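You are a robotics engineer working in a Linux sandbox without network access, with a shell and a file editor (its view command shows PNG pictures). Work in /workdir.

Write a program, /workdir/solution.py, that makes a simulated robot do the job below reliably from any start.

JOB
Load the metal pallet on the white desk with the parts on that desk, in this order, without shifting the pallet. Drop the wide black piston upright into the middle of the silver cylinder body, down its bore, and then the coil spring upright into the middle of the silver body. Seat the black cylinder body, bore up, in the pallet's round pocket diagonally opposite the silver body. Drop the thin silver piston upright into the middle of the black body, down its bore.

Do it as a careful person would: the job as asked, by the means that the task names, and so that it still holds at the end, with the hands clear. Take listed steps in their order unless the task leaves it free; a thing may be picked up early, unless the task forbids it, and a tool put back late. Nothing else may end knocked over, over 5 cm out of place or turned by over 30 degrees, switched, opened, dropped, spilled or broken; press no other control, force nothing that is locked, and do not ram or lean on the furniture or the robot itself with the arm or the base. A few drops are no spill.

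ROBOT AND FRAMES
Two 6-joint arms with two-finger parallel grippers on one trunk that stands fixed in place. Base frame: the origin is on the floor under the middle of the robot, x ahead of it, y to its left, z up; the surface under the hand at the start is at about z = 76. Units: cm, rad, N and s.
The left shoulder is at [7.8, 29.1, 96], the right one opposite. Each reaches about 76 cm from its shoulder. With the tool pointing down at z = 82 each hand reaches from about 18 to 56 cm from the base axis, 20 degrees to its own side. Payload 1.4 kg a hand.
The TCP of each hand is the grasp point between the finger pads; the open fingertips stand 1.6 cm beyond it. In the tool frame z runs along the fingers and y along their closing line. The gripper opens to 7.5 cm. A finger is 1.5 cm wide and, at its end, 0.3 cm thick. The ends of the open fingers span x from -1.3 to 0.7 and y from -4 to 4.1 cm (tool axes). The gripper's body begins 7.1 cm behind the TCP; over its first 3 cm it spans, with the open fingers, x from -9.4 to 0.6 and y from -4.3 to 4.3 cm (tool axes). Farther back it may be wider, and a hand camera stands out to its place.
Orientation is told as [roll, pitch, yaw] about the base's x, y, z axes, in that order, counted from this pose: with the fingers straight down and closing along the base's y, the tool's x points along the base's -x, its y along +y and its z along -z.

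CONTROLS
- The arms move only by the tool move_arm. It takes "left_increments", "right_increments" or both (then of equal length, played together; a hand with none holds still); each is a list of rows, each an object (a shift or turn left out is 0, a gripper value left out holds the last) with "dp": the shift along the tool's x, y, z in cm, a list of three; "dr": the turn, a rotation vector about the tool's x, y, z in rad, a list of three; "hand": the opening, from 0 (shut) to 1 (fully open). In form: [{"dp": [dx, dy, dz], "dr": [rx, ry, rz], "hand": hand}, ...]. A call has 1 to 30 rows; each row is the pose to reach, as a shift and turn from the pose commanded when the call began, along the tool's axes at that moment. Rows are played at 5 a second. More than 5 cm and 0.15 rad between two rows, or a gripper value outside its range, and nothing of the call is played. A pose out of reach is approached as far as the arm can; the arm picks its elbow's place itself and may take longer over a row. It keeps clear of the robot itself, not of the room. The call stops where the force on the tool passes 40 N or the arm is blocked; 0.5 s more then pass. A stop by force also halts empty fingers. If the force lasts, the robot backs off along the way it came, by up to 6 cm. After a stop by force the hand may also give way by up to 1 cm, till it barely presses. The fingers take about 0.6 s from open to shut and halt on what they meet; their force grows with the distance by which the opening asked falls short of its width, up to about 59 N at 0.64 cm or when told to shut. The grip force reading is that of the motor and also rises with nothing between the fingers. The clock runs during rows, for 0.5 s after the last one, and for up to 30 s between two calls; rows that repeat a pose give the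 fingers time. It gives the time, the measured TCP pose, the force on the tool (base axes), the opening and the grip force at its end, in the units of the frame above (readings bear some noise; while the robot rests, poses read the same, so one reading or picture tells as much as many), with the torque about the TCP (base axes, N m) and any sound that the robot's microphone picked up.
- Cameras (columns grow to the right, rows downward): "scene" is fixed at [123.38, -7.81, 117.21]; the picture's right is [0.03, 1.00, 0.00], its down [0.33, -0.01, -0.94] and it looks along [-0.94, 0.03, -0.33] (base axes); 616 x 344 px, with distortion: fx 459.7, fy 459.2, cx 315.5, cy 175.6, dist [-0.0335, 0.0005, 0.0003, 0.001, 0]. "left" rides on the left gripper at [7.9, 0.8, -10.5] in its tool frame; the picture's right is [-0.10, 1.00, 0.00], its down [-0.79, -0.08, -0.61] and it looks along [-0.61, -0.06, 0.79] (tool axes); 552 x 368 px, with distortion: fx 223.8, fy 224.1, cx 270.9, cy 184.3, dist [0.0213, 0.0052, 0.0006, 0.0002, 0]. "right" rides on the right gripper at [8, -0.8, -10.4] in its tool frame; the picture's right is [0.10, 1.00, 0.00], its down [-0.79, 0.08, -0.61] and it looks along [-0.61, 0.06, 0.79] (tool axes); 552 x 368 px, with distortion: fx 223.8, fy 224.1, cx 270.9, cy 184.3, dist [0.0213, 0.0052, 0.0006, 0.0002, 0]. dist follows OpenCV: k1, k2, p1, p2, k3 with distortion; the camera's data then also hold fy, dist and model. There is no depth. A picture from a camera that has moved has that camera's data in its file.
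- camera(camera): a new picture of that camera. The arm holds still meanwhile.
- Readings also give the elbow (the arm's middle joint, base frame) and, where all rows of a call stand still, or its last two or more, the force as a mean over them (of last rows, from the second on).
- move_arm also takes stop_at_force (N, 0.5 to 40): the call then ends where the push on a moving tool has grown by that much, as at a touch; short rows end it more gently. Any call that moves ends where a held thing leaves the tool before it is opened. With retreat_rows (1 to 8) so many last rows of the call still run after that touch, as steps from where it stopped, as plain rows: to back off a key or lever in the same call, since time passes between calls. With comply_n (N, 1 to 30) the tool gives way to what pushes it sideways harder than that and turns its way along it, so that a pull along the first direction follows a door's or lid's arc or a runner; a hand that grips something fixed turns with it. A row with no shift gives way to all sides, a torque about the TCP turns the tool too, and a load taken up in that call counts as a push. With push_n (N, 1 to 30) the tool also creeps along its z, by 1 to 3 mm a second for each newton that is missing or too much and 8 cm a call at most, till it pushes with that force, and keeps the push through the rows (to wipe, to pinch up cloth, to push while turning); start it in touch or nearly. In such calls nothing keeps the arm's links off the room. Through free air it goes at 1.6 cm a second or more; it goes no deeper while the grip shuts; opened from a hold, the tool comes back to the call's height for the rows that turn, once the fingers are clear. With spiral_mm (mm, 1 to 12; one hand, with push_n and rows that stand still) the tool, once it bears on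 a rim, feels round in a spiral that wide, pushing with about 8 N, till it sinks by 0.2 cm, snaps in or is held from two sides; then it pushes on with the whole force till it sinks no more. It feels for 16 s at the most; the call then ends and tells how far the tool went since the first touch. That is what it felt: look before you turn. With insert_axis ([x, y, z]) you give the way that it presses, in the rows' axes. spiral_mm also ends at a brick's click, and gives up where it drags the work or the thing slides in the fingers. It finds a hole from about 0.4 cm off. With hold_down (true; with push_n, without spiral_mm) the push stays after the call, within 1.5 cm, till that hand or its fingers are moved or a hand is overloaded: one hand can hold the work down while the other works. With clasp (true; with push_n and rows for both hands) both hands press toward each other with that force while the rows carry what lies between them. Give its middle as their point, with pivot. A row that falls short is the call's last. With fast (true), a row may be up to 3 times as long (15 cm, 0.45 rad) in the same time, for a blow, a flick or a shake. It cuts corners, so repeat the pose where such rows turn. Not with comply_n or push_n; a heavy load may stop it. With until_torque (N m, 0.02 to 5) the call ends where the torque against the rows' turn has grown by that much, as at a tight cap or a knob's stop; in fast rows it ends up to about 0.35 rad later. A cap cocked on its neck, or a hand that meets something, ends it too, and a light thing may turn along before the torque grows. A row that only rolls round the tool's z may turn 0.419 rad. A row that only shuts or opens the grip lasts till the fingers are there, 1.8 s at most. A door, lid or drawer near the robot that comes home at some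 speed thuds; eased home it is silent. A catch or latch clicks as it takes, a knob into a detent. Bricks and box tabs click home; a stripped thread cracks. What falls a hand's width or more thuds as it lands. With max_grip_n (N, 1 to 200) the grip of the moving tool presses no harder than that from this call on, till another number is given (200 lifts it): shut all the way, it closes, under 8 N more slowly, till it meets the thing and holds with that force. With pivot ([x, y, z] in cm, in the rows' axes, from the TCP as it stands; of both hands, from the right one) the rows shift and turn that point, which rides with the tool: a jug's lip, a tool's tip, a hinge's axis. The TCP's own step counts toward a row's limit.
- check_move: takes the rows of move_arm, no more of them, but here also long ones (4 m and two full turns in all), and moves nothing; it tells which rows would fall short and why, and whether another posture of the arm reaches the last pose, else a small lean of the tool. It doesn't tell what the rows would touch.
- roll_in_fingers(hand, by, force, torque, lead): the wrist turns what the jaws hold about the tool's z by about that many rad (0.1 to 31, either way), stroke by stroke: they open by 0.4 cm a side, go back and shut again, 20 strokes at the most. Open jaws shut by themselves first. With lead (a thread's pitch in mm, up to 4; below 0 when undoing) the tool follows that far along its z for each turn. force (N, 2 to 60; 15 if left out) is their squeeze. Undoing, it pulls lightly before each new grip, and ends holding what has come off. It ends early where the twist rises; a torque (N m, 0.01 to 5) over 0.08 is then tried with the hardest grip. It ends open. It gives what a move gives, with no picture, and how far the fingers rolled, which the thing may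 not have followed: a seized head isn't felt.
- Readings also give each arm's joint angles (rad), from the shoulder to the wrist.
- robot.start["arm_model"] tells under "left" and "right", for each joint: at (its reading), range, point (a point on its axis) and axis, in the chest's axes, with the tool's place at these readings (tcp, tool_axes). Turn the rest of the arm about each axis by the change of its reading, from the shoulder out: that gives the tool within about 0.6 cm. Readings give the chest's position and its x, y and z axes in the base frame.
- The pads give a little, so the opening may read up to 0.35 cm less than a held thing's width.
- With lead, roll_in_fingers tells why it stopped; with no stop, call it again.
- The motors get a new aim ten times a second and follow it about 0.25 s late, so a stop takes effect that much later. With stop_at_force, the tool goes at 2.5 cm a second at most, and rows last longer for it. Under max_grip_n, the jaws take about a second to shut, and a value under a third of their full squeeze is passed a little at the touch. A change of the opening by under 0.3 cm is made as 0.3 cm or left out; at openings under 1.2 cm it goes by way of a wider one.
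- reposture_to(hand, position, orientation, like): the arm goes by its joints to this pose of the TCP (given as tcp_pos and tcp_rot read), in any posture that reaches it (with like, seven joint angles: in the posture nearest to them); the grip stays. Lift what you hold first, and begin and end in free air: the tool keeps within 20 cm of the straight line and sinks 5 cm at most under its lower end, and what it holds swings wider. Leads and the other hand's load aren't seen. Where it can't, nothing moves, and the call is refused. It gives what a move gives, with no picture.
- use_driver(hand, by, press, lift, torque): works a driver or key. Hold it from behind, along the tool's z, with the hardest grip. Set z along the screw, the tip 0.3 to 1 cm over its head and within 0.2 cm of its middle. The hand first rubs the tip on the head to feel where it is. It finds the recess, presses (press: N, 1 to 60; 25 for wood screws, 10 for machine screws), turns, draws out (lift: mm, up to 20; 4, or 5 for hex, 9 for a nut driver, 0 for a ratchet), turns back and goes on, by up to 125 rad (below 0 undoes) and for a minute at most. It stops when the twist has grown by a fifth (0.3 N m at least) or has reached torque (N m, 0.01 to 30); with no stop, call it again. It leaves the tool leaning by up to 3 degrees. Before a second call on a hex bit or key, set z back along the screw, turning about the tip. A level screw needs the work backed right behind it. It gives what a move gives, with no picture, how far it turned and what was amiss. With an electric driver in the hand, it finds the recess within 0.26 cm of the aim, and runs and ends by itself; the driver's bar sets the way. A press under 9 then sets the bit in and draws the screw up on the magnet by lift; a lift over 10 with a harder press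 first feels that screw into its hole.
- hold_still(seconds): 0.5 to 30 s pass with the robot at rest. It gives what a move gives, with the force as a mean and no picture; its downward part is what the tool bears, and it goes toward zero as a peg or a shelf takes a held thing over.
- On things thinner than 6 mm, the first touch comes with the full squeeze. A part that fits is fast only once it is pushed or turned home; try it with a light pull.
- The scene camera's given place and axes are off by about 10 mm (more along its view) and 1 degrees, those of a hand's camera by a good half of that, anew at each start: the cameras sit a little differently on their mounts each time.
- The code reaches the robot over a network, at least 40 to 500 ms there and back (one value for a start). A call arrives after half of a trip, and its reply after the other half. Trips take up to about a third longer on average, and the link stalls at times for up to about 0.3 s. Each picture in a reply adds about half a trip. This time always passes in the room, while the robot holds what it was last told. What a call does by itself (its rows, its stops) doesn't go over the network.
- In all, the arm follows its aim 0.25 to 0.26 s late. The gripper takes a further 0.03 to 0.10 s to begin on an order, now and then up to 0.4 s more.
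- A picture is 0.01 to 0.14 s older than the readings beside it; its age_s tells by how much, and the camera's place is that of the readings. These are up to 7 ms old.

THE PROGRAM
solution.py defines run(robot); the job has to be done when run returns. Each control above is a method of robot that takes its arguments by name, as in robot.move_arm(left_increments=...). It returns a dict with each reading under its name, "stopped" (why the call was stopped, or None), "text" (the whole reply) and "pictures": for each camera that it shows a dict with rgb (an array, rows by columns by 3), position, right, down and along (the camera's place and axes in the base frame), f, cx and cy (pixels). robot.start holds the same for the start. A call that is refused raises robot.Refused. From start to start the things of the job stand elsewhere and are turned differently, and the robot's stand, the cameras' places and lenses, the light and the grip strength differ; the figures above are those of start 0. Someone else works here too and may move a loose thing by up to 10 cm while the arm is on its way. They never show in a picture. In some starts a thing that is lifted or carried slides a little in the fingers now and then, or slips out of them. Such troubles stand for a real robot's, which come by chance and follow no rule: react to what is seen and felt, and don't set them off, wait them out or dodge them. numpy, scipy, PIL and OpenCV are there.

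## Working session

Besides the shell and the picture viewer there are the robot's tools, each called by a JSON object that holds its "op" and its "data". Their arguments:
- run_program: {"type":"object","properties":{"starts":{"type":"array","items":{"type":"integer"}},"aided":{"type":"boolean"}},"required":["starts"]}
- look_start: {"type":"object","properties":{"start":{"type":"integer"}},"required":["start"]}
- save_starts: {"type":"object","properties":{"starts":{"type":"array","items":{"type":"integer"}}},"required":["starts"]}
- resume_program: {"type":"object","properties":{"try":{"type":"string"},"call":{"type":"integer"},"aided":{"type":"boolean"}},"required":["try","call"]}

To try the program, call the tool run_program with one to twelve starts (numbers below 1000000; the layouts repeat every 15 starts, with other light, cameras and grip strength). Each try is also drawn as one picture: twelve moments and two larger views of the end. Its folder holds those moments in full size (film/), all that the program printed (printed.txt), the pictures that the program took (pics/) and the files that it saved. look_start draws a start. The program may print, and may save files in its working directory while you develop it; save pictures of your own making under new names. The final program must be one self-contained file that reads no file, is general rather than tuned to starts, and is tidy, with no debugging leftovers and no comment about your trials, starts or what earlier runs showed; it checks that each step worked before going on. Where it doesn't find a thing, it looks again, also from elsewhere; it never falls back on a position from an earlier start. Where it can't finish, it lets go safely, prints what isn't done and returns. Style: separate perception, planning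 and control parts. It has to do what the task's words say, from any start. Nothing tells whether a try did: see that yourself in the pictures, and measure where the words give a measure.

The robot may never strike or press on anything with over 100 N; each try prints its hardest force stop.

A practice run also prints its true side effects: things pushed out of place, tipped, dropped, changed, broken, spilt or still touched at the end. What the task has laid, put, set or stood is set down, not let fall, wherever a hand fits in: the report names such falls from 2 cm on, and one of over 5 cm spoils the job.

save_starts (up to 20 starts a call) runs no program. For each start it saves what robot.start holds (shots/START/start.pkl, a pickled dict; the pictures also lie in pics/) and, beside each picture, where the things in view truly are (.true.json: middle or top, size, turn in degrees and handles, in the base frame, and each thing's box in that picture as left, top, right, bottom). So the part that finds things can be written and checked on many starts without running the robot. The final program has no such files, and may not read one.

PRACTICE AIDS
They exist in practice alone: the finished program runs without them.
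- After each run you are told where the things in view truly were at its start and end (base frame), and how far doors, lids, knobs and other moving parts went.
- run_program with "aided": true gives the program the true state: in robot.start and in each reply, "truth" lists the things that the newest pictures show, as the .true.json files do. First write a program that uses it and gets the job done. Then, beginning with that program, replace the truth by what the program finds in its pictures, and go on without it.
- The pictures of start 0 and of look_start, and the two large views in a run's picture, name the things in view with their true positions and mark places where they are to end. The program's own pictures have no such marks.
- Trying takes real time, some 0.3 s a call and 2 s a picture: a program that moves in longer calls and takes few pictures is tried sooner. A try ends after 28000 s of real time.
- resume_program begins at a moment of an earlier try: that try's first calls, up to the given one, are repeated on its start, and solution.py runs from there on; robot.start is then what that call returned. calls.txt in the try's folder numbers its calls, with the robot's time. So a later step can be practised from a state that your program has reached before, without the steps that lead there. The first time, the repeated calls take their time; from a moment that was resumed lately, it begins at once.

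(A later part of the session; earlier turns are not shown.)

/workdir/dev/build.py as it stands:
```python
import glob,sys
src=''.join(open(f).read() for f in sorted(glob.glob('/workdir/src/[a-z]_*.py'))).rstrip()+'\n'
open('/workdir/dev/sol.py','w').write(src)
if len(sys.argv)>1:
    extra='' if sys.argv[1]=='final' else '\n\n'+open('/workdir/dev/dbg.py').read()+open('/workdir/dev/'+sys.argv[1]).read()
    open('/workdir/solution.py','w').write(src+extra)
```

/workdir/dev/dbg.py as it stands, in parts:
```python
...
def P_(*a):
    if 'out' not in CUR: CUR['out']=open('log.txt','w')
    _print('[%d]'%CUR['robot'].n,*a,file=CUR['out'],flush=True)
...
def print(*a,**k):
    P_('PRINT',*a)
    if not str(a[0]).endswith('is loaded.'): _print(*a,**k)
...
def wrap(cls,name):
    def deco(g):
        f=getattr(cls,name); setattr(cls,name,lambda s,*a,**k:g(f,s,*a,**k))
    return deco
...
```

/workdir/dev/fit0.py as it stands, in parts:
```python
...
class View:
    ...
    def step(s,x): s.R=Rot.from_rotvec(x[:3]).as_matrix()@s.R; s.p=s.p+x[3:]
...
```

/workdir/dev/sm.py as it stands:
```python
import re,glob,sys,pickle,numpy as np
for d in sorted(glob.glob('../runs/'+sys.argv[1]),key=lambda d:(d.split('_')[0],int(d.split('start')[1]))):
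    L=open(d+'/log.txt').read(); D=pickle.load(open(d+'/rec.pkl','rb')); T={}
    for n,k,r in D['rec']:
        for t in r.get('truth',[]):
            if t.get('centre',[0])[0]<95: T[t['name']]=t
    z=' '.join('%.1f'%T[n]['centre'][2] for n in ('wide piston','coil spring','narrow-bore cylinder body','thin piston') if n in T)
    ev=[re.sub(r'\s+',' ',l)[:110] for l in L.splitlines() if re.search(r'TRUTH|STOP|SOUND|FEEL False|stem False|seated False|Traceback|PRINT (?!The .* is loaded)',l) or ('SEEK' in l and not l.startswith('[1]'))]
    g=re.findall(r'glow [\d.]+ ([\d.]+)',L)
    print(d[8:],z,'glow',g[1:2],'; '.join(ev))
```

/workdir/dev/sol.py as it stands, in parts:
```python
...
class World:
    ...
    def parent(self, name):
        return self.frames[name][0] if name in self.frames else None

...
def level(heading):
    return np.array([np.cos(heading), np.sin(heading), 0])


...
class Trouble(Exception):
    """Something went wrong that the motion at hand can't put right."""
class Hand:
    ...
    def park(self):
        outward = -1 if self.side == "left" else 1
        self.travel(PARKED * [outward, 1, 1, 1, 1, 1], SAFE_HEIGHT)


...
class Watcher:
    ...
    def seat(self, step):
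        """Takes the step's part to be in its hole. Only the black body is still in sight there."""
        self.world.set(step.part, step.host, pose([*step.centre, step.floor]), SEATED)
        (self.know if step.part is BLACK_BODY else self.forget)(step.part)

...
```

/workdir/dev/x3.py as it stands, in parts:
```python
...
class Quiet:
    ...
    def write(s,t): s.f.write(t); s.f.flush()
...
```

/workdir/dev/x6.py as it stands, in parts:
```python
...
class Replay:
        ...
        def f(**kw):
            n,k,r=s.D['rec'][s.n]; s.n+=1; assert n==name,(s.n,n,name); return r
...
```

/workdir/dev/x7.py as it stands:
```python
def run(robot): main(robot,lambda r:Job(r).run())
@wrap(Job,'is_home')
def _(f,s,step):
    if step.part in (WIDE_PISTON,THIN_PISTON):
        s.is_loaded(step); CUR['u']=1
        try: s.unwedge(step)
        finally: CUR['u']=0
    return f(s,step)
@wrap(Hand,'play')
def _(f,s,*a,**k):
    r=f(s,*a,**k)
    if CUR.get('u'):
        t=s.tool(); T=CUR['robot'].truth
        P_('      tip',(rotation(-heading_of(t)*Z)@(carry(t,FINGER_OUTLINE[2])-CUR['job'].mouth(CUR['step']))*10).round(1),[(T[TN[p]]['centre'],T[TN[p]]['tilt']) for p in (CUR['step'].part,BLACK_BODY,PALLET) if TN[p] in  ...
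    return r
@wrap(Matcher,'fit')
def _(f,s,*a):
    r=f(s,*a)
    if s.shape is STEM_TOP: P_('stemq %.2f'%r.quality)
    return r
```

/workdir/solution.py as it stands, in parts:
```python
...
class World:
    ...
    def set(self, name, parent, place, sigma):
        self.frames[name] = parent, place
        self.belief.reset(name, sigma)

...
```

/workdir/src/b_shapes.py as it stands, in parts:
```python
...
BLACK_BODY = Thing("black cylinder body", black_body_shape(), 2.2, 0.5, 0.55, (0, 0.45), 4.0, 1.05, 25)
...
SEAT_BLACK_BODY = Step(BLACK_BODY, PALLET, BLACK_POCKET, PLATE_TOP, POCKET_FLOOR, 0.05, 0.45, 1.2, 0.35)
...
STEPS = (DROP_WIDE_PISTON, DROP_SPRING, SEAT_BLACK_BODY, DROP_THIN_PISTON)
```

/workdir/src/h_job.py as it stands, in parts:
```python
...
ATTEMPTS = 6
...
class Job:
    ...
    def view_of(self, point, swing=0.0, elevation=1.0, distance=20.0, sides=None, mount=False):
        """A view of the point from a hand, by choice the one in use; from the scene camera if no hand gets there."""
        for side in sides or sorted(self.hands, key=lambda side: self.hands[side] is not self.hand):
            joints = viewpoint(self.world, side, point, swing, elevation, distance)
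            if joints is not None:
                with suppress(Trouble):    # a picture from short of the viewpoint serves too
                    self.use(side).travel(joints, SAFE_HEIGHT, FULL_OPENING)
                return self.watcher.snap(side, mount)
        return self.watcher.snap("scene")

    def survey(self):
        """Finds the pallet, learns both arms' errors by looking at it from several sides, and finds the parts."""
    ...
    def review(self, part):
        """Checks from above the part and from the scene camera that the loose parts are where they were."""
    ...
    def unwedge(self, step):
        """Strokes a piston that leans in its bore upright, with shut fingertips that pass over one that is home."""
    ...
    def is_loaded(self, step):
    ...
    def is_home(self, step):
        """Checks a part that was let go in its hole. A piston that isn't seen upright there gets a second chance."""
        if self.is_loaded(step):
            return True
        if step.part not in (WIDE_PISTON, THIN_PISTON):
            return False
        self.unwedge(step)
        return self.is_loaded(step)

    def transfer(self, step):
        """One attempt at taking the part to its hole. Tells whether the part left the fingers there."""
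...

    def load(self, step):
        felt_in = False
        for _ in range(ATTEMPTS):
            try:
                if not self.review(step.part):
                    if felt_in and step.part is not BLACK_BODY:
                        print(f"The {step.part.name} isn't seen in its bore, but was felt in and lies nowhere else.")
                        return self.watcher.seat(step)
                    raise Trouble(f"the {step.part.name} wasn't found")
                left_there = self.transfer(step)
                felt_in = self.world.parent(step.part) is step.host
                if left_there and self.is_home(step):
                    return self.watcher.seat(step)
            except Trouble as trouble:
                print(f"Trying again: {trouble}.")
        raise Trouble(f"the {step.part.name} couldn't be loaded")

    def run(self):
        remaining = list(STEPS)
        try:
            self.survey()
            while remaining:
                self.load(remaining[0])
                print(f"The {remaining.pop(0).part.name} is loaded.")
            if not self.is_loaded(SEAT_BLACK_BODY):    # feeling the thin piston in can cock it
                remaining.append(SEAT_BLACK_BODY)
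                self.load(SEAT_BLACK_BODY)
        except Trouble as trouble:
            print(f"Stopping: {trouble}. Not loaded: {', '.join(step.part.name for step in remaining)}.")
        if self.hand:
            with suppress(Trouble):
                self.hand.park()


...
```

```bash
cd /workdir; python - <<'E'
s=open('src/h_job.py').read()
a=s.index('    def load(self'); b=s.index('        if self.hand:\n            with suppress(Trouble):\n                self.hand.park()')
s=s[:a]+'''    def load(self, step):
        felt_in = False
        for _ in range(ATTEMPTS):
            try:
                if not self.review(step.part):
                    if felt_in and step.part is not BLACK_BODY:
                        print(f"The {step.part.name} isn't seen in its bore, but was felt in and lies nowhere else.")
                        return self.watcher.seat(step)
                    raise Trouble(f"the {step.part.name} wasn't found")
                left_there = self.transfer(step)
            except Trouble as trouble:
                print(f"Trying again: {trouble}.")
                continue
            felt_in = self.world.parent(step.part) is step.host
            if step.host is BLACK_BODY and not self.is_loaded(SEAT_BLACK_BODY):    # feeling for its bore can cock it
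                self.load(SEAT_BLACK_BODY)
            if left_there and self.is_home(step):
                return self.watcher.seat(step)
        raise Trouble(f"the {step.part.name} couldn't be loaded")

    def run(self):
        remaining = list(STEPS)
        try:
            self.survey()
            while remaining:
                self.load(remaining[0])
                print(f"The {remaining.pop(0).part.name} is loaded.")
        except Trouble as trouble:
            print(f"Stopping: {trouble}. Not loaded: {', '.join(step.part.name for step in remaining)}.")
'''+s[b:]
s=s.replace('''        self.unwedge(step)
        return self.is_loaded(step)''','''        with suppress(Trouble):
            self.unwedge(step)
        return self.is_loaded(step)''')
open('src/h_job.py','w').write(s)
E
cd dev; python - <<'E'
s=open('x7.py').read()
s+='''
import random
@wrap(Watcher,'likely_lean')
def _(f,s,*a):
    r=f(s,*a); w=level(random.SystemRandom().uniform(0,6.28)); P_('lean',r,'->',w); return w
'''
open('x7.py','w').write(s)
E
python build.py x7.py
```

```text
(no output)
```

{"op": "run_program", "data": {"starts": [43,44,45,46,47,48,49,50,51,42], "aided": true}}

```text
start 43: the program ran to its end; ended at 317 s after 169 calls; force stops 0; side effects: none; picture: runs/031_start43/film.png
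truly, at the start (base frame, cm): wide piston middle [39.3, -6.5, 77.0], turned -23.0 degrees; wide-bore cylinder body middle [51.4, -16.2, 80.7], turned 135.0 degrees; coil spring middle [44.3, -6.9, 76.7], turned 144.0 degrees; narrow-bore cylinder body middle [58.2, 9.7, 77.1], turned -69.0 degrees; pallet 04 front right pocket top [54.9, -3.4, 79.4], turned 135.0 degrees; thin piston middle [45.9, 2.3, 77.0], turned 158.0 degrees; workpiece pallet middle [53.2, -9.8, 78.0], turned 135.0 degrees; network plug middle [55.0, -27.3, 77.4], turned -139.0 degrees; laptop middle [41.2, -42.3, 77.2], turned -139.0 degrees; enter key middle [37.1, -49.8, 78.5], slid to -0.0 (shut 0.0, open 0.2)
truly, at the end (base frame, cm): wide piston middle [51.5, -16.0, 80.8], turned -40.0 degrees; wide-bore cylinder body middle [51.5, -16.1, 80.7], turned 138.0 degrees; coil spring middle [51.5, -16.1, 80.9], turned 169.0 degrees; narrow-bore cylinder body middle [54.9, -3.4, 80.6], turned -77.0 degrees; pallet 04 front right pocket top [54.9, -3.4, 79.4], turned 135.0 degrees; thin piston middle [54.8, -3.4, 80.8], turned 136.0 degrees; laptop middle [41.2, -42.3, 77.2], turned -139.0 degrees; network plug middle [55.0, -27.3, 77.4], turned -139.0 degrees; enter key middle [37.1, -49.8, 78.5], slid to -0.0 (shut 0.0, open 0.2); workpiece pallet middle [53.2, -9.8, 78.0], turned 135.0 degrees; laptop lid middle [52.9, -55.8, 91.0], turned to 112.0 degrees (shut 0.0, open 130.0)
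truly, parts that move: enter key slides from 0 (shut) to 2 (open) mm: -0 at the start, -0 to -0 on the way, -0 at the end; laptop lid turns from 0 (shut) to 130 (open) degrees: 112 at the start, 112 to 112 on the way, 112 at the end
Trying again: the wide black piston isn't where it was.

start 44: the program ran to its end; ended at 336 s after 173 calls; force stops 0; side effects: none; picture: runs/031_start44/film.png
truly, at the start (base frame, cm): wide piston middle [45.7, 6.9, 77.0], turned 116.0 degrees; wide-bore cylinder body middle [60.1, -7.5, 80.7], turned 135.0 degrees; coil spring middle [49.2, 0.3, 76.7], turned 107.0 degrees; narrow-bore cylinder body middle [68.4, 21.8, 77.1], turned 149.0 degrees; pallet 04 front right pocket top [63.5, 5.3, 79.4], turned 135.0 degrees; thin piston middle [57.7, 18.2, 77.0], turned -138.0 degrees; workpiece pallet middle [61.8, -1.1, 78.0], turned 135.0 degrees; laptop middle [48.2, -35.2, 77.2], turned -139.0 degrees; network plug middle [62.1, -20.2, 77.4], turned -139.0 degrees
truly, at the end (base frame, cm): wide piston middle [59.9, -7.5, 80.8], turned 96.0 degrees; wide-bore cylinder body middle [60.0, -7.5, 80.7], turned 137.0 degrees; coil spring middle [59.9, -7.5, 80.9], turned 106.0 degrees; narrow-bore cylinder body middle [63.5, 5.3, 80.6], turned 135.0 degrees; pallet 04 front right pocket top [63.5, 5.3, 79.4], turned 135.0 degrees; thin piston middle [63.4, 5.3, 80.8], turned -134.0 degrees; laptop middle [48.2, -35.2, 77.2], turned -139.0 degrees; enter key middle [44.2, -42.7, 78.5], slid to -0.0 (shut 0.0, open 0.2); laptop lid middle [60.0, -48.8, 91.0], turned to 112.0 degrees (shut 0.0, open 130.0); network plug middle [62.1, -20.2, 77.4], turned -139.0 degrees; workpiece pallet middle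 [61.8, -1.1, 78.0], turned 135.0 degrees
truly, parts that move: enter key slides from 0 (shut) to 2 (open) mm: -0 at the start, -0 to -0 on the way, -0 at the end; laptop lid turns from 0 (shut) to 130 (open) degrees: 112 at the start, 112 to 112 on the way, 112 at the end
Trying again: the thin silver piston isn't where it was.

start 45: the program ran to its end; ended at 317 s after 169 calls; force stops 0; side effects: none; picture: runs/031_start45/film.png
truly, at the start (base frame, cm): wide piston middle [41.9, -1.3, 77.0], turned -115.0 degrees; wide-bore cylinder body middle [56.0, -4.8, 80.7], turned 135.0 degrees; coil spring middle [47.4, 8.3, 76.7], turned 86.0 degrees; narrow-bore cylinder body middle [64.3, 21.2, 77.1], turned 5.0 degrees; pallet 04 front right pocket top [59.5, 8.0, 79.4], turned 135.0 degrees; thin piston middle [60.9, 15.6, 77.0], turned -168.0 degrees; workpiece pallet middle [57.8, 1.6, 78.0], turned 135.0 degrees; laptop middle [44.7, -38.7, 77.2], turned -139.0 degrees; network plug middle [58.6, -23.8, 77.4], turned -139.0 degrees
truly, at the end (base frame, cm): wide piston middle [55.9, -4.7, 80.8], turned -123.0 degrees; wide-bore cylinder body middle [56.0, -4.8, 80.7], turned 134.0 degrees; coil spring middle [55.8, -4.8, 80.9], turned 71.0 degrees; narrow-bore cylinder body middle [59.5, 8.0, 80.6], turned -4.0 degrees; pallet 04 front right pocket top [59.5, 8.0, 79.4], turned 135.0 degrees; thin piston middle [59.5, 8.0, 80.8], turned -173.0 degrees; laptop middle [44.7, -38.7, 77.2], turned -139.0 degrees; enter key middle [40.6, -46.3, 78.5], slid to -0.0 (shut 0.0, open 0.2); network plug middle [58.6, -23.8, 77.4], turned -139.0 degrees; laptop lid middle [56.5, -52.3, 91.0], turned to 112.0 degrees (shut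 0.0, open 130.0); workpiece pallet middle [57.8, 1.6, 78.0], turned 135.0 degrees
truly, parts that move: enter key slides from 0 (shut) to 2 (open) mm: -0 at the start, -0 to -0 on the way, -0 at the end; laptop lid turns from 0 (shut) to 130 (open) degrees: 112 at the start, 112 to 112 on the way, 112 at the end
Trying again: the black cylinder body isn't where it was.

start 46: the program ran to its end; ended at 291 s after 161 calls; force stops 0; side effects: none; picture: runs/031_start46/film.png
truly, at the start (base frame, cm): wide piston middle [58.5, -3.1, 77.0], turned 90.0 degrees; wide-bore cylinder body middle [65.4, -21.2, 80.7], turned 135.0 degrees; coil spring middle [60.1, -7.6, 76.7], turned -56.0 degrees; narrow-bore cylinder body middle [67.7, 2.0, 77.1], turned 26.0 degrees; pallet 04 front right pocket top [68.9, -8.5, 79.4], turned 135.0 degrees; thin piston middle [63.4, -5.4, 77.0], turned 41.0 degrees; laptop middle [41.2, -42.3, 77.2], turned -139.0 degrees; network plug middle [55.0, -27.3, 77.4], turned -139.0 degrees; enter key middle [37.1, -49.8, 78.5], slid to -0.0 (shut 0.0, open 0.2); laptop lid middle [52.9, -55.8, 91.0], turned to 112.0 degrees (shut 0.0, open 130.0); workpiece pallet middle [67.2, -14.8, 78.0], turned 135.0 degrees
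truly, at the end (base frame, cm): wide-bore cylinder body middle [65.4, -21.2, 80.7], turned 133.0 degrees; coil spring middle [65.2, -21.3, 80.9], turned -69.0 degrees; narrow-bore cylinder body middle [68.8, -8.5, 80.6], turned 20.0 degrees; pallet 04 front right pocket top [68.9, -8.5, 79.4], turned 135.0 degrees; thin piston middle [68.8, -8.5, 80.8], turned 35.0 degrees; laptop middle [41.2, -42.3, 77.2], turned -139.0 degrees; network plug middle [55.0, -27.3, 77.4], turned -139.0 degrees; enter key middle [37.1, -49.8, 78.5], slid to -0.0 (shut 0.0, open 0.2); laptop lid middle [52.9, -55.8, 91.0], turned to 112.0 degrees (shut 0.0, open 130.0); workpiece pallet middle [67.2, -14.9, 78.0], turned 135.0 degrees
truly, parts that move: enter key slides from 0 (shut) to 2 (open) mm: -0 at the start, -0 to -0 on the way, -0 at the end; laptop lid turns from 0 (shut) to 130 (open) degrees: 112 at the start, 112 to 112 on the way, 112 at the end

start 47: the program ran to its end; ended at 333 s after 175 calls; force stops 0; side effects: none; picture: runs/031_start47/film.png
truly, at the start (base frame, cm): wide piston middle [48.2, -9.5, 77.0], turned -86.0 degrees; wide-bore cylinder body middle [61.6, -10.4, 80.7], turned 135.0 degrees; coil spring middle [56.6, -13.0, 76.7], turned -137.0 degrees; narrow-bore cylinder body middle [65.1, 20.1, 77.1], turned -157.0 degrees; pallet 04 front right pocket top [65.1, 2.4, 79.4], turned 135.0 degrees; thin piston middle [43.4, 3.5, 77.0], turned -95.0 degrees; laptop middle [44.7, -38.7, 77.2], turned -139.0 degrees; network plug middle [58.6, -23.8, 77.4], turned -139.0 degrees; enter key middle [40.6, -46.3, 78.5], slid to -0.0 (shut 0.0, open 0.2); workpiece pallet middle [63.4, -4.0, 78.0], turned 135.0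 degrees
truly, at the end (base frame, cm): wide piston middle [61.5, -10.3, 80.8], turned -95.0 degrees; wide-bore cylinder body middle [61.6, -10.3, 80.7], turned 138.0 degrees; coil spring middle [61.5, -10.4, 80.9], turned -137.0 degrees; narrow-bore cylinder body middle [65.0, 2.4, 80.6], turned -172.0 degrees; pallet 04 front right pocket top [65.1, 2.4, 79.4], turned 135.0 degrees; thin piston middle [65.1, 2.5, 80.8], turned -93.0 degrees; laptop middle [44.7, -38.7, 77.2], turned -139.0 degrees; enter key middle [40.6, -46.3, 78.5], slid to -0.0 (shut 0.0, open 0.2); network plug middle [58.6, -23.8, 77.4], turned -139.0 degrees; laptop lid middle [56.5, -52.3, 91.0], turned to 112.0 degrees (shut 0.0, open 130.0); workpiece pallet middle [63.3, -4.0, 78.0], turned 135.0 degrees
truly, parts that move: enter key slides from 0 (shut) to 2 (open) mm: -0 at the start, -0 to -0 on the way, -0 at the end; laptop lid turns from 0 (shut) to 130 (open) degrees: 112 at the start, 112 to 112 on the way, 112 at the end

start 48: the program ran to its end; ended at 362 s after 169 calls; force stops 0; side effects: none; picture: runs/031_start48/film.png
truly, at the start (base frame, cm): wide piston middle [53.0, 10.5, 77.0], turned 14.0 degrees; wide-bore cylinder body middle [64.8, -2.8, 80.7], turned 135.0 degrees; coil spring middle [44.6, 2.3, 76.7], turned 39.0 degrees; narrow-bore cylinder body middle [63.8, 21.2, 77.1], turned -102.0 degrees; pallet 04 front right pocket top [68.3, 10.0, 79.4], turned 135.0 degrees; thin piston middle [65.9, 14.8, 77.0], turned 122.0 degrees; network plug middle [58.6, -23.8, 77.4], turned -139.0 degrees; laptop middle [44.7, -38.7, 77.2], turned -139.0 degrees
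truly, at the end (base frame, cm): wide piston middle [64.8, -2.9, 80.8], turned -6.0 degrees; wide-bore cylinder body middle [64.8, -2.9, 80.7], turned 134.0 degrees; coil spring middle [64.8, -3.0, 80.9], turned 5.0 degrees; narrow-bore cylinder body middle [68.3, 10.0, 80.6], turned -116.0 degrees; pallet 04 front right pocket top [68.3, 10.0, 79.4], turned 135.0 degrees; thin piston middle [68.3, 10.0, 80.8], turned 137.0 degrees; laptop middle [44.7, -38.7, 77.2], turned -139.0 degrees; enter key middle [40.6, -46.3, 78.5], slid to -0.0 (shut 0.0, open 0.2); network plug middle [58.6, -23.8, 77.4], turned -139.0 degrees; laptop lid middle [56.5, -52.3, 91.0], turned to 112.0 degrees (shut 0.0, open 130.0)
truly, parts that move: enter key slides from 0 (shut) to 2 (open) mm: -0 at the start, -0 to -0 on the way, -0 at the end; laptop lid turns from 0 (shut) to 130 (open) degrees: 112 at the start, 112 to 112 on the way, 112 at the end

start 49: the program ran to its end; ended at 293 s after 167 calls; force stops 0; side effects: none; picture: runs/031_start49/film.png
truly, at the start (base frame, cm): wide piston middle [41.2, 2.5, 77.0], turned 174.0 degrees; wide-bore cylinder body middle [62.3, -5.3, 80.7], turned 135.0 degrees; coil spring middle [45.8, -5.7, 76.7], turned 162.0 degrees; narrow-bore cylinder body middle [72.6, 12.8, 77.1], turned -8.0 degrees; pallet 04 front right pocket top [65.8, 7.5, 79.4], turned 135.0 degrees; thin piston middle [59.5, 9.2, 77.0], turned 47.0 degrees; workpiece pallet middle [64.1, 1.1, 78.0], turned 135.0 degrees; laptop middle [44.7, -38.7, 77.2], turned -139.0 degrees; network plug middle [58.6, -23.8, 77.4], turned -139.0 degrees; enter key middle [40.6, -46.3, 78.5], slid to -0.0 (shut 0.0, open 0.2)
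truly, at the end (base frame, cm): wide piston middle [62.2, -5.3, 80.8], turned 153.0 degrees; wide-bore cylinder body middle [62.3, -5.3, 80.7], turned 135.0 degrees; coil spring middle [62.3, -5.4, 80.9], turned 150.0 degrees; narrow-bore cylinder body middle [65.7, 7.6, 80.6], turned 10.0 degrees; pallet 04 front right pocket top [65.8, 7.5, 79.4], turned 135.0 degrees; thin piston middle [65.8, 7.5, 80.8], turned 42.0 degrees; laptop middle [44.7, -38.7, 77.2], turned -139.0 degrees; enter key middle [40.6, -46.3, 78.5], slid to -0.0 (shut 0.0, open 0.2); network plug middle [58.6, -23.8, 77.4], turned -139.0 degrees; laptop lid middle [56.5, -52.3, 91.0], turned to 112.0 degrees (shut 0.0, open 130.0)
truly, parts that move: enter key slides from 0 (shut) to 2 (open) mm: -0 at the start, -0 to -0 on the way, -0 at the end; laptop lid turns from 0 (shut) to 130 (open) degrees: 112 at the start, 112 to 112 on the way, 112 at the end

start 50: the program ran to its end; ended at 316 s after 156 calls; force stops 0; side effects: none; picture: runs/031_start50/film.png
truly, at the start (base frame, cm): wide piston middle [48.9, 3.4, 77.0], turned -74.0 degrees; wide-bore cylinder body middle [52.3, -15.3, 80.7], turned 135.0 degrees; coil spring middle [36.9, -6.2, 76.7], turned -111.0 degrees; narrow-bore cylinder body middle [56.1, 12.5, 77.1], turned 17.0 degrees; pallet 04 front right pocket top [55.8, -2.5, 79.4], turned 135.0 degrees; thin piston middle [61.0, 4.0, 77.0], turned -153.0 degrees; workpiece pallet middle [54.0, -8.9, 78.0], turned 135.0 degrees; network plug middle [55.0, -27.3, 77.4], turned -139.0 degrees; laptop middle [41.2, -42.3, 77.2], turned -139.0 degrees; enter key middle [37.1, -49.8, 78.5], slid to -0.0 (shut 0.0, open 0.2)
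truly, at the end (base frame, cm): wide piston middle [52.2, -15.3, 80.8], turned -86.0 degrees; wide-bore cylinder body middle [52.3, -15.4, 80.7], turned 134.0 degrees; coil spring middle [52.1, -15.3, 80.9], turned -130.0 degrees; narrow-bore cylinder body middle [55.7, -2.5, 80.6], turned 6.0 degrees; pallet 04 front right pocket top [55.7, -2.5, 79.4], turned 135.0 degrees; thin piston middle [55.7, -2.5, 80.8], turned -176.0 degrees; laptop middle [41.2, -42.3, 77.2], turned -139.0 degrees; network plug middle [55.0, -27.3, 77.4], turned -139.0 degrees; enter key middle [37.1, -49.8, 78.5], slid to -0.0 (shut 0.0, open 0.2); workpiece pallet middle [54.0, -8.9, 78.0], turned 135.0 degrees; laptop lid middle [52.9, -55.8, 91.0], turned to 112.0 degrees (shut 0.0, open 130.0)
truly, parts that move: enter key slides from 0 (shut) to 2 (open) mm: -0 at the start, -0 to -0 on the way, -0 at the end; laptop lid turns from 0 (shut) to 130 (open) degrees: 112 at the start, 112 to 112 on the way, 112 at the end

start 51: the program ran to its end; ended at 352 s after 160 calls; force stops 0; side effects: none; picture: runs/031_start51/film.png
truly, at the start (base frame, cm): wide piston middle [47.7, -11.9, 77.0], turned 0.0 degrees; wide-bore cylinder body middle [67.6, -23.4, 80.7], turned 135.0 degrees; coil spring middle [49.5, -8.9, 76.7], turned 132.0 degrees; narrow-bore cylinder body middle [62.9, -5.4, 77.1], turned -28.0 degrees; pallet 04 front right pocket top [71.1, -10.6, 79.4], turned 135.0 degrees; thin piston middle [58.8, 3.7, 77.0], turned 60.0 degrees; network plug middle [55.0, -27.3, 77.4], turned -139.0 degrees; laptop middle [41.2, -42.3, 77.2], turned -139.0 degrees; enter key middle [37.1, -49.8, 78.5], slid to -0.0 (shut 0.0, open 0.2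); laptop lid middle [52.9, -55.8, 91.0], turned to 112.0 degrees (shut 0.0, open 130.0); workpiece pallet middle [69.4, -17.0, 78.0], turned 135.0 degrees
truly, at the end (base frame, cm): wide piston middle [67.5, -23.5, 80.8], turned -18.0 degrees; wide-bore cylinder body middle [67.6, -23.4, 80.7], turned 137.0 degrees; coil spring middle [67.5, -23.5, 80.9], turned 109.0 degrees; narrow-bore cylinder body middle [71.0, -10.7, 80.6], turned -33.0 degrees; pallet 04 front right pocket top [71.1, -10.6, 79.4], turned 135.0 degrees; thin piston middle [71.0, -10.7, 80.8], turned 52.0 degrees; laptop middle [41.2, -42.3, 77.2], turned -139.0 degrees; network plug middle [55.0, -27.3, 77.4], turned -139.0 degrees; enter key middle [37.1, -49.8, 78.5], slid to -0.0 (shut 0.0, open 0.2); laptop lid middle [52.9, -55.8, 91.0], turned to 112.0 degrees (shut 0.0, open 130.0); workpiece pallet middle [69.3, -17.0, 78.0], turned 135.0 degrees
truly, parts that move: enter key slides from 0 (shut) to 2 (open) mm: -0 at the start, -0 to -0 on the way, -0 at the end; laptop lid turns from 0 (shut) to 130 (open) degrees: 112 at the start, 112 to 112 on the way, 112 at the end

start 42: the program ran to its end; ended at 306 s after 167 calls; force stops 0; side effects: none; picture: runs/031_start42/film.png
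truly, at the start (base frame, cm): wide piston middle [46.2, -0.4, 77.0], turned 52.0 degrees; wide-bore cylinder body middle [60.6, -2.2, 80.7], turned 135.0 degrees; narrow-bore cylinder body middle [70.9, 16.6, 77.1], turned 50.0 degrees; pallet 04 front right pocket top [64.0, 10.6, 79.4], turned 135.0 degrees; thin piston middle [65.8, 21.5, 77.0], turned 160.0 degrees; laptop middle [48.2, -35.2, 77.2], turned -139.0 degrees; network plug middle [62.1, -20.2, 77.4], turned -139.0 degrees; enter key middle [44.2, -42.7, 78.5], slid to -0.0 (shut 0.0, open 0.2); workpiece pallet middle [62.3, 4.2, 78.0], turned 135.0 degrees
truly, at the end (base frame, cm): wide piston middle [60.4, -2.3, 80.8], turned 41.0 degrees; wide-bore cylinder body middle [60.5, -2.3, 80.7], turned 132.0 degrees; coil spring middle [60.3, -2.4, 80.9], turned -112.0 degrees; narrow-bore cylinder body middle [64.0, 10.6, 80.6], turned 49.0 degrees; pallet 04 front right pocket top [64.0, 10.6, 79.4], turned 135.0 degrees; thin piston middle [64.0, 10.7, 80.8], turned 175.0 degrees; laptop middle [48.2, -35.2, 77.2], turned -139.0 degrees; enter key middle [44.2, -42.7, 78.5], slid to -0.0 (shut 0.0, open 0.2); laptop lid middle [60.0, -48.8, 91.0], turned to 112.0 degrees (shut 0.0, open 130.0); network plug middle [62.1, -20.2, 77.4], turned -139.0 degrees; workpiece pallet middle [62.3, 4.2, 78.0], turned 135.0 degrees
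truly, parts that move: enter key slides from 0 (shut) to 2 (open) mm: -0 at the start, -0 to -0 on the way, -0 at the end; laptop lid turns from 0 (shut) to 130 (open) degrees: 112 at the start, 112 to 112 on the way, 112 at the end
```

```bash
cd /workdir/dev; python sm.py '031*'; for d in ../runs/031*; do echo $d $(grep stemq $d/log.txt | awk '{print $3}' | awk 'NR==1||NR==18||NR==19||NR==36' | tr '\n' ' ') $(grep -h " tip " $d/log.txt | sed 's/.*tip \[\([^]]*\)\].*/\1/' | awk '$3<8{printf "%s ",$3}'); done
```

```text
031_start42 80.8 80.9 80.6 80.8 glow ['0.00'] 
031_start43 80.8 80.9 80.6 80.8 glow ['0.00'] [25] TRUTH wide piston [39.3, -6.5, 77.0] -> [43.6, -2.1, 77.0] tilt 0; [26] PRINT Trying again: the wide black piston isn't where it was.
031_start44 80.8 80.9 80.6 80.8 glow ['0.00'] [117] TRUTH thin piston [57.7, 18.2, 77.0] -> [52.3, 12.2, 77.0] tilt 0; [118] PRINT Trying again: the thin silver piston isn't where it was.; [151] TRUTH narrow-bore cylinder body [63.5, 5.2, 80.6] -> [63.3, 5.3, 81.0] tilt 13; [153] TRUTH narrow-bore cylinder body [63.3, 5.3, 80.9] -> [63.5, 5.3, 80.6] tilt 0
031_start45 80.8 80.9 80.6 80.8 glow ['0.01'] [96] TRUTH narrow-bore cylinder body [64.3, 21.2, 77.1] -> [70.1, 15.1, 77.1] tilt 0; [97] PRINT Trying again: the black cylinder body isn't where it was.
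031_start46 80.8 80.9 80.6 80.8 glow ['0.00'] 
031_start47 80.8 80.9 80.6 80.8 glow ['0.01'] 
031_start48 80.8 80.9 80.6 80.8 glow ['0.00'] [54] stem False; [148] TRUTH narrow-bore cylinder body [68.3, 9.9, 80.6] -> [67.9, 10.1, 81.1] tilt 17; [150] TRUTH narrow-bore cylinder body [68.0, 10.1, 81.0] -> [68.3, 10.0, 80.6] tilt 0
031_start49 80.8 80.9 80.6 80.8 glow ['0.01'] [163] TRUTH thin piston [65.8, 7.6, 80.8] -> [65.6, 7.8, 80.9] tilt 12; [164] TRUTH thin piston [65.6, 7.8, 80.9] -> [65.8, 7.5, 80.8] tilt 0
031_start50 80.8 80.9 80.6 80.8 glow ['0.02'] 
031_start51 80.8 80.9 80.6 80.8 glow ['0.04'] 
../runs/031_start42 0.78 0.79 0.98 0.99 5.8 4.7 3.6 7.1 1.4 3.8 3.2
../runs/031_start43 0.77 0.81 0.95 0.98 6.6 5. 6.6 7. 5.8 3.9 2.7
../runs/031_start44 0.84 0.90 0.99 0.99 5.8 4.3 4.6 6.4 2.6 4.6 4.6
../runs/031_start45 0.84 0.82 0.98 0.99 7.3 7.1 6.3 4.6 4.4 7.6 4.3 5.
../runs/031_start46 0.95 0.94 0.97 0.97 7.3 6.1 3.6 5.5 4.2 2.2 6.2 4.5 3.5
../runs/031_start47 0.86 0.91 0.99 0.99 5.8 5.8 3.2 1.7 3.2 3.3 6.8 4.7 4.1 3.3 2.2 3.2 3.5 4.1 3.7
../runs/031_start48 0.49 0.63 0.99 0.99 2.9 6.2 6.2 6.6 6.6 6.7 5.3 2.5 3.8 3.9 4.2 5.1
../runs/031_start49 0.76 0.66 0.99 0.99 7.5 3.5 3.7 5.7 3.7 6.9 3. 5.1 3.6
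../runs/031_start50 0.82 0.73 0.98 0.99 6.1 5.1 3.9 2.4 4.9 7.2
../runs/031_start51 0.94 0.93 0.95 0.95 5.6 3.2 3. 3.9 3.5 7.3 5.1 3.8
```

```bash
cd /workdir/dev; python build.py final; cd ..; awk 'length>120{print FILENAME": "FNR}' solution.py; python - <<'E'
import ast,re,collections
src=open('/workdir/solution.py').read(); t=ast.parse(src)
defs=[]
for n in ast.walk(t):
    if isinstance(n,(ast.FunctionDef,ast.ClassDef)): defs.append(n.name)
    if isinstance(n,ast.Name) and isinstance(n.ctx,ast.Store): defs.append(n.id)
    if isinstance(n,ast.Attribute) and isinstance(n.ctx,ast.Store): defs.append(n.attr)
    if isinstance(n,ast.arg): defs.append(n.arg)
    if isinstance(n,ast.alias): defs.append(n.asname or n.name)
c=collections.Counter(re.findall(r'\w+',src))
print([d for d in set(defs) if c[d]<2])
print(len(src.splitlines()))
E
cp solution.py dev/sol_v6_final.py
```

```text
[]
1604
```

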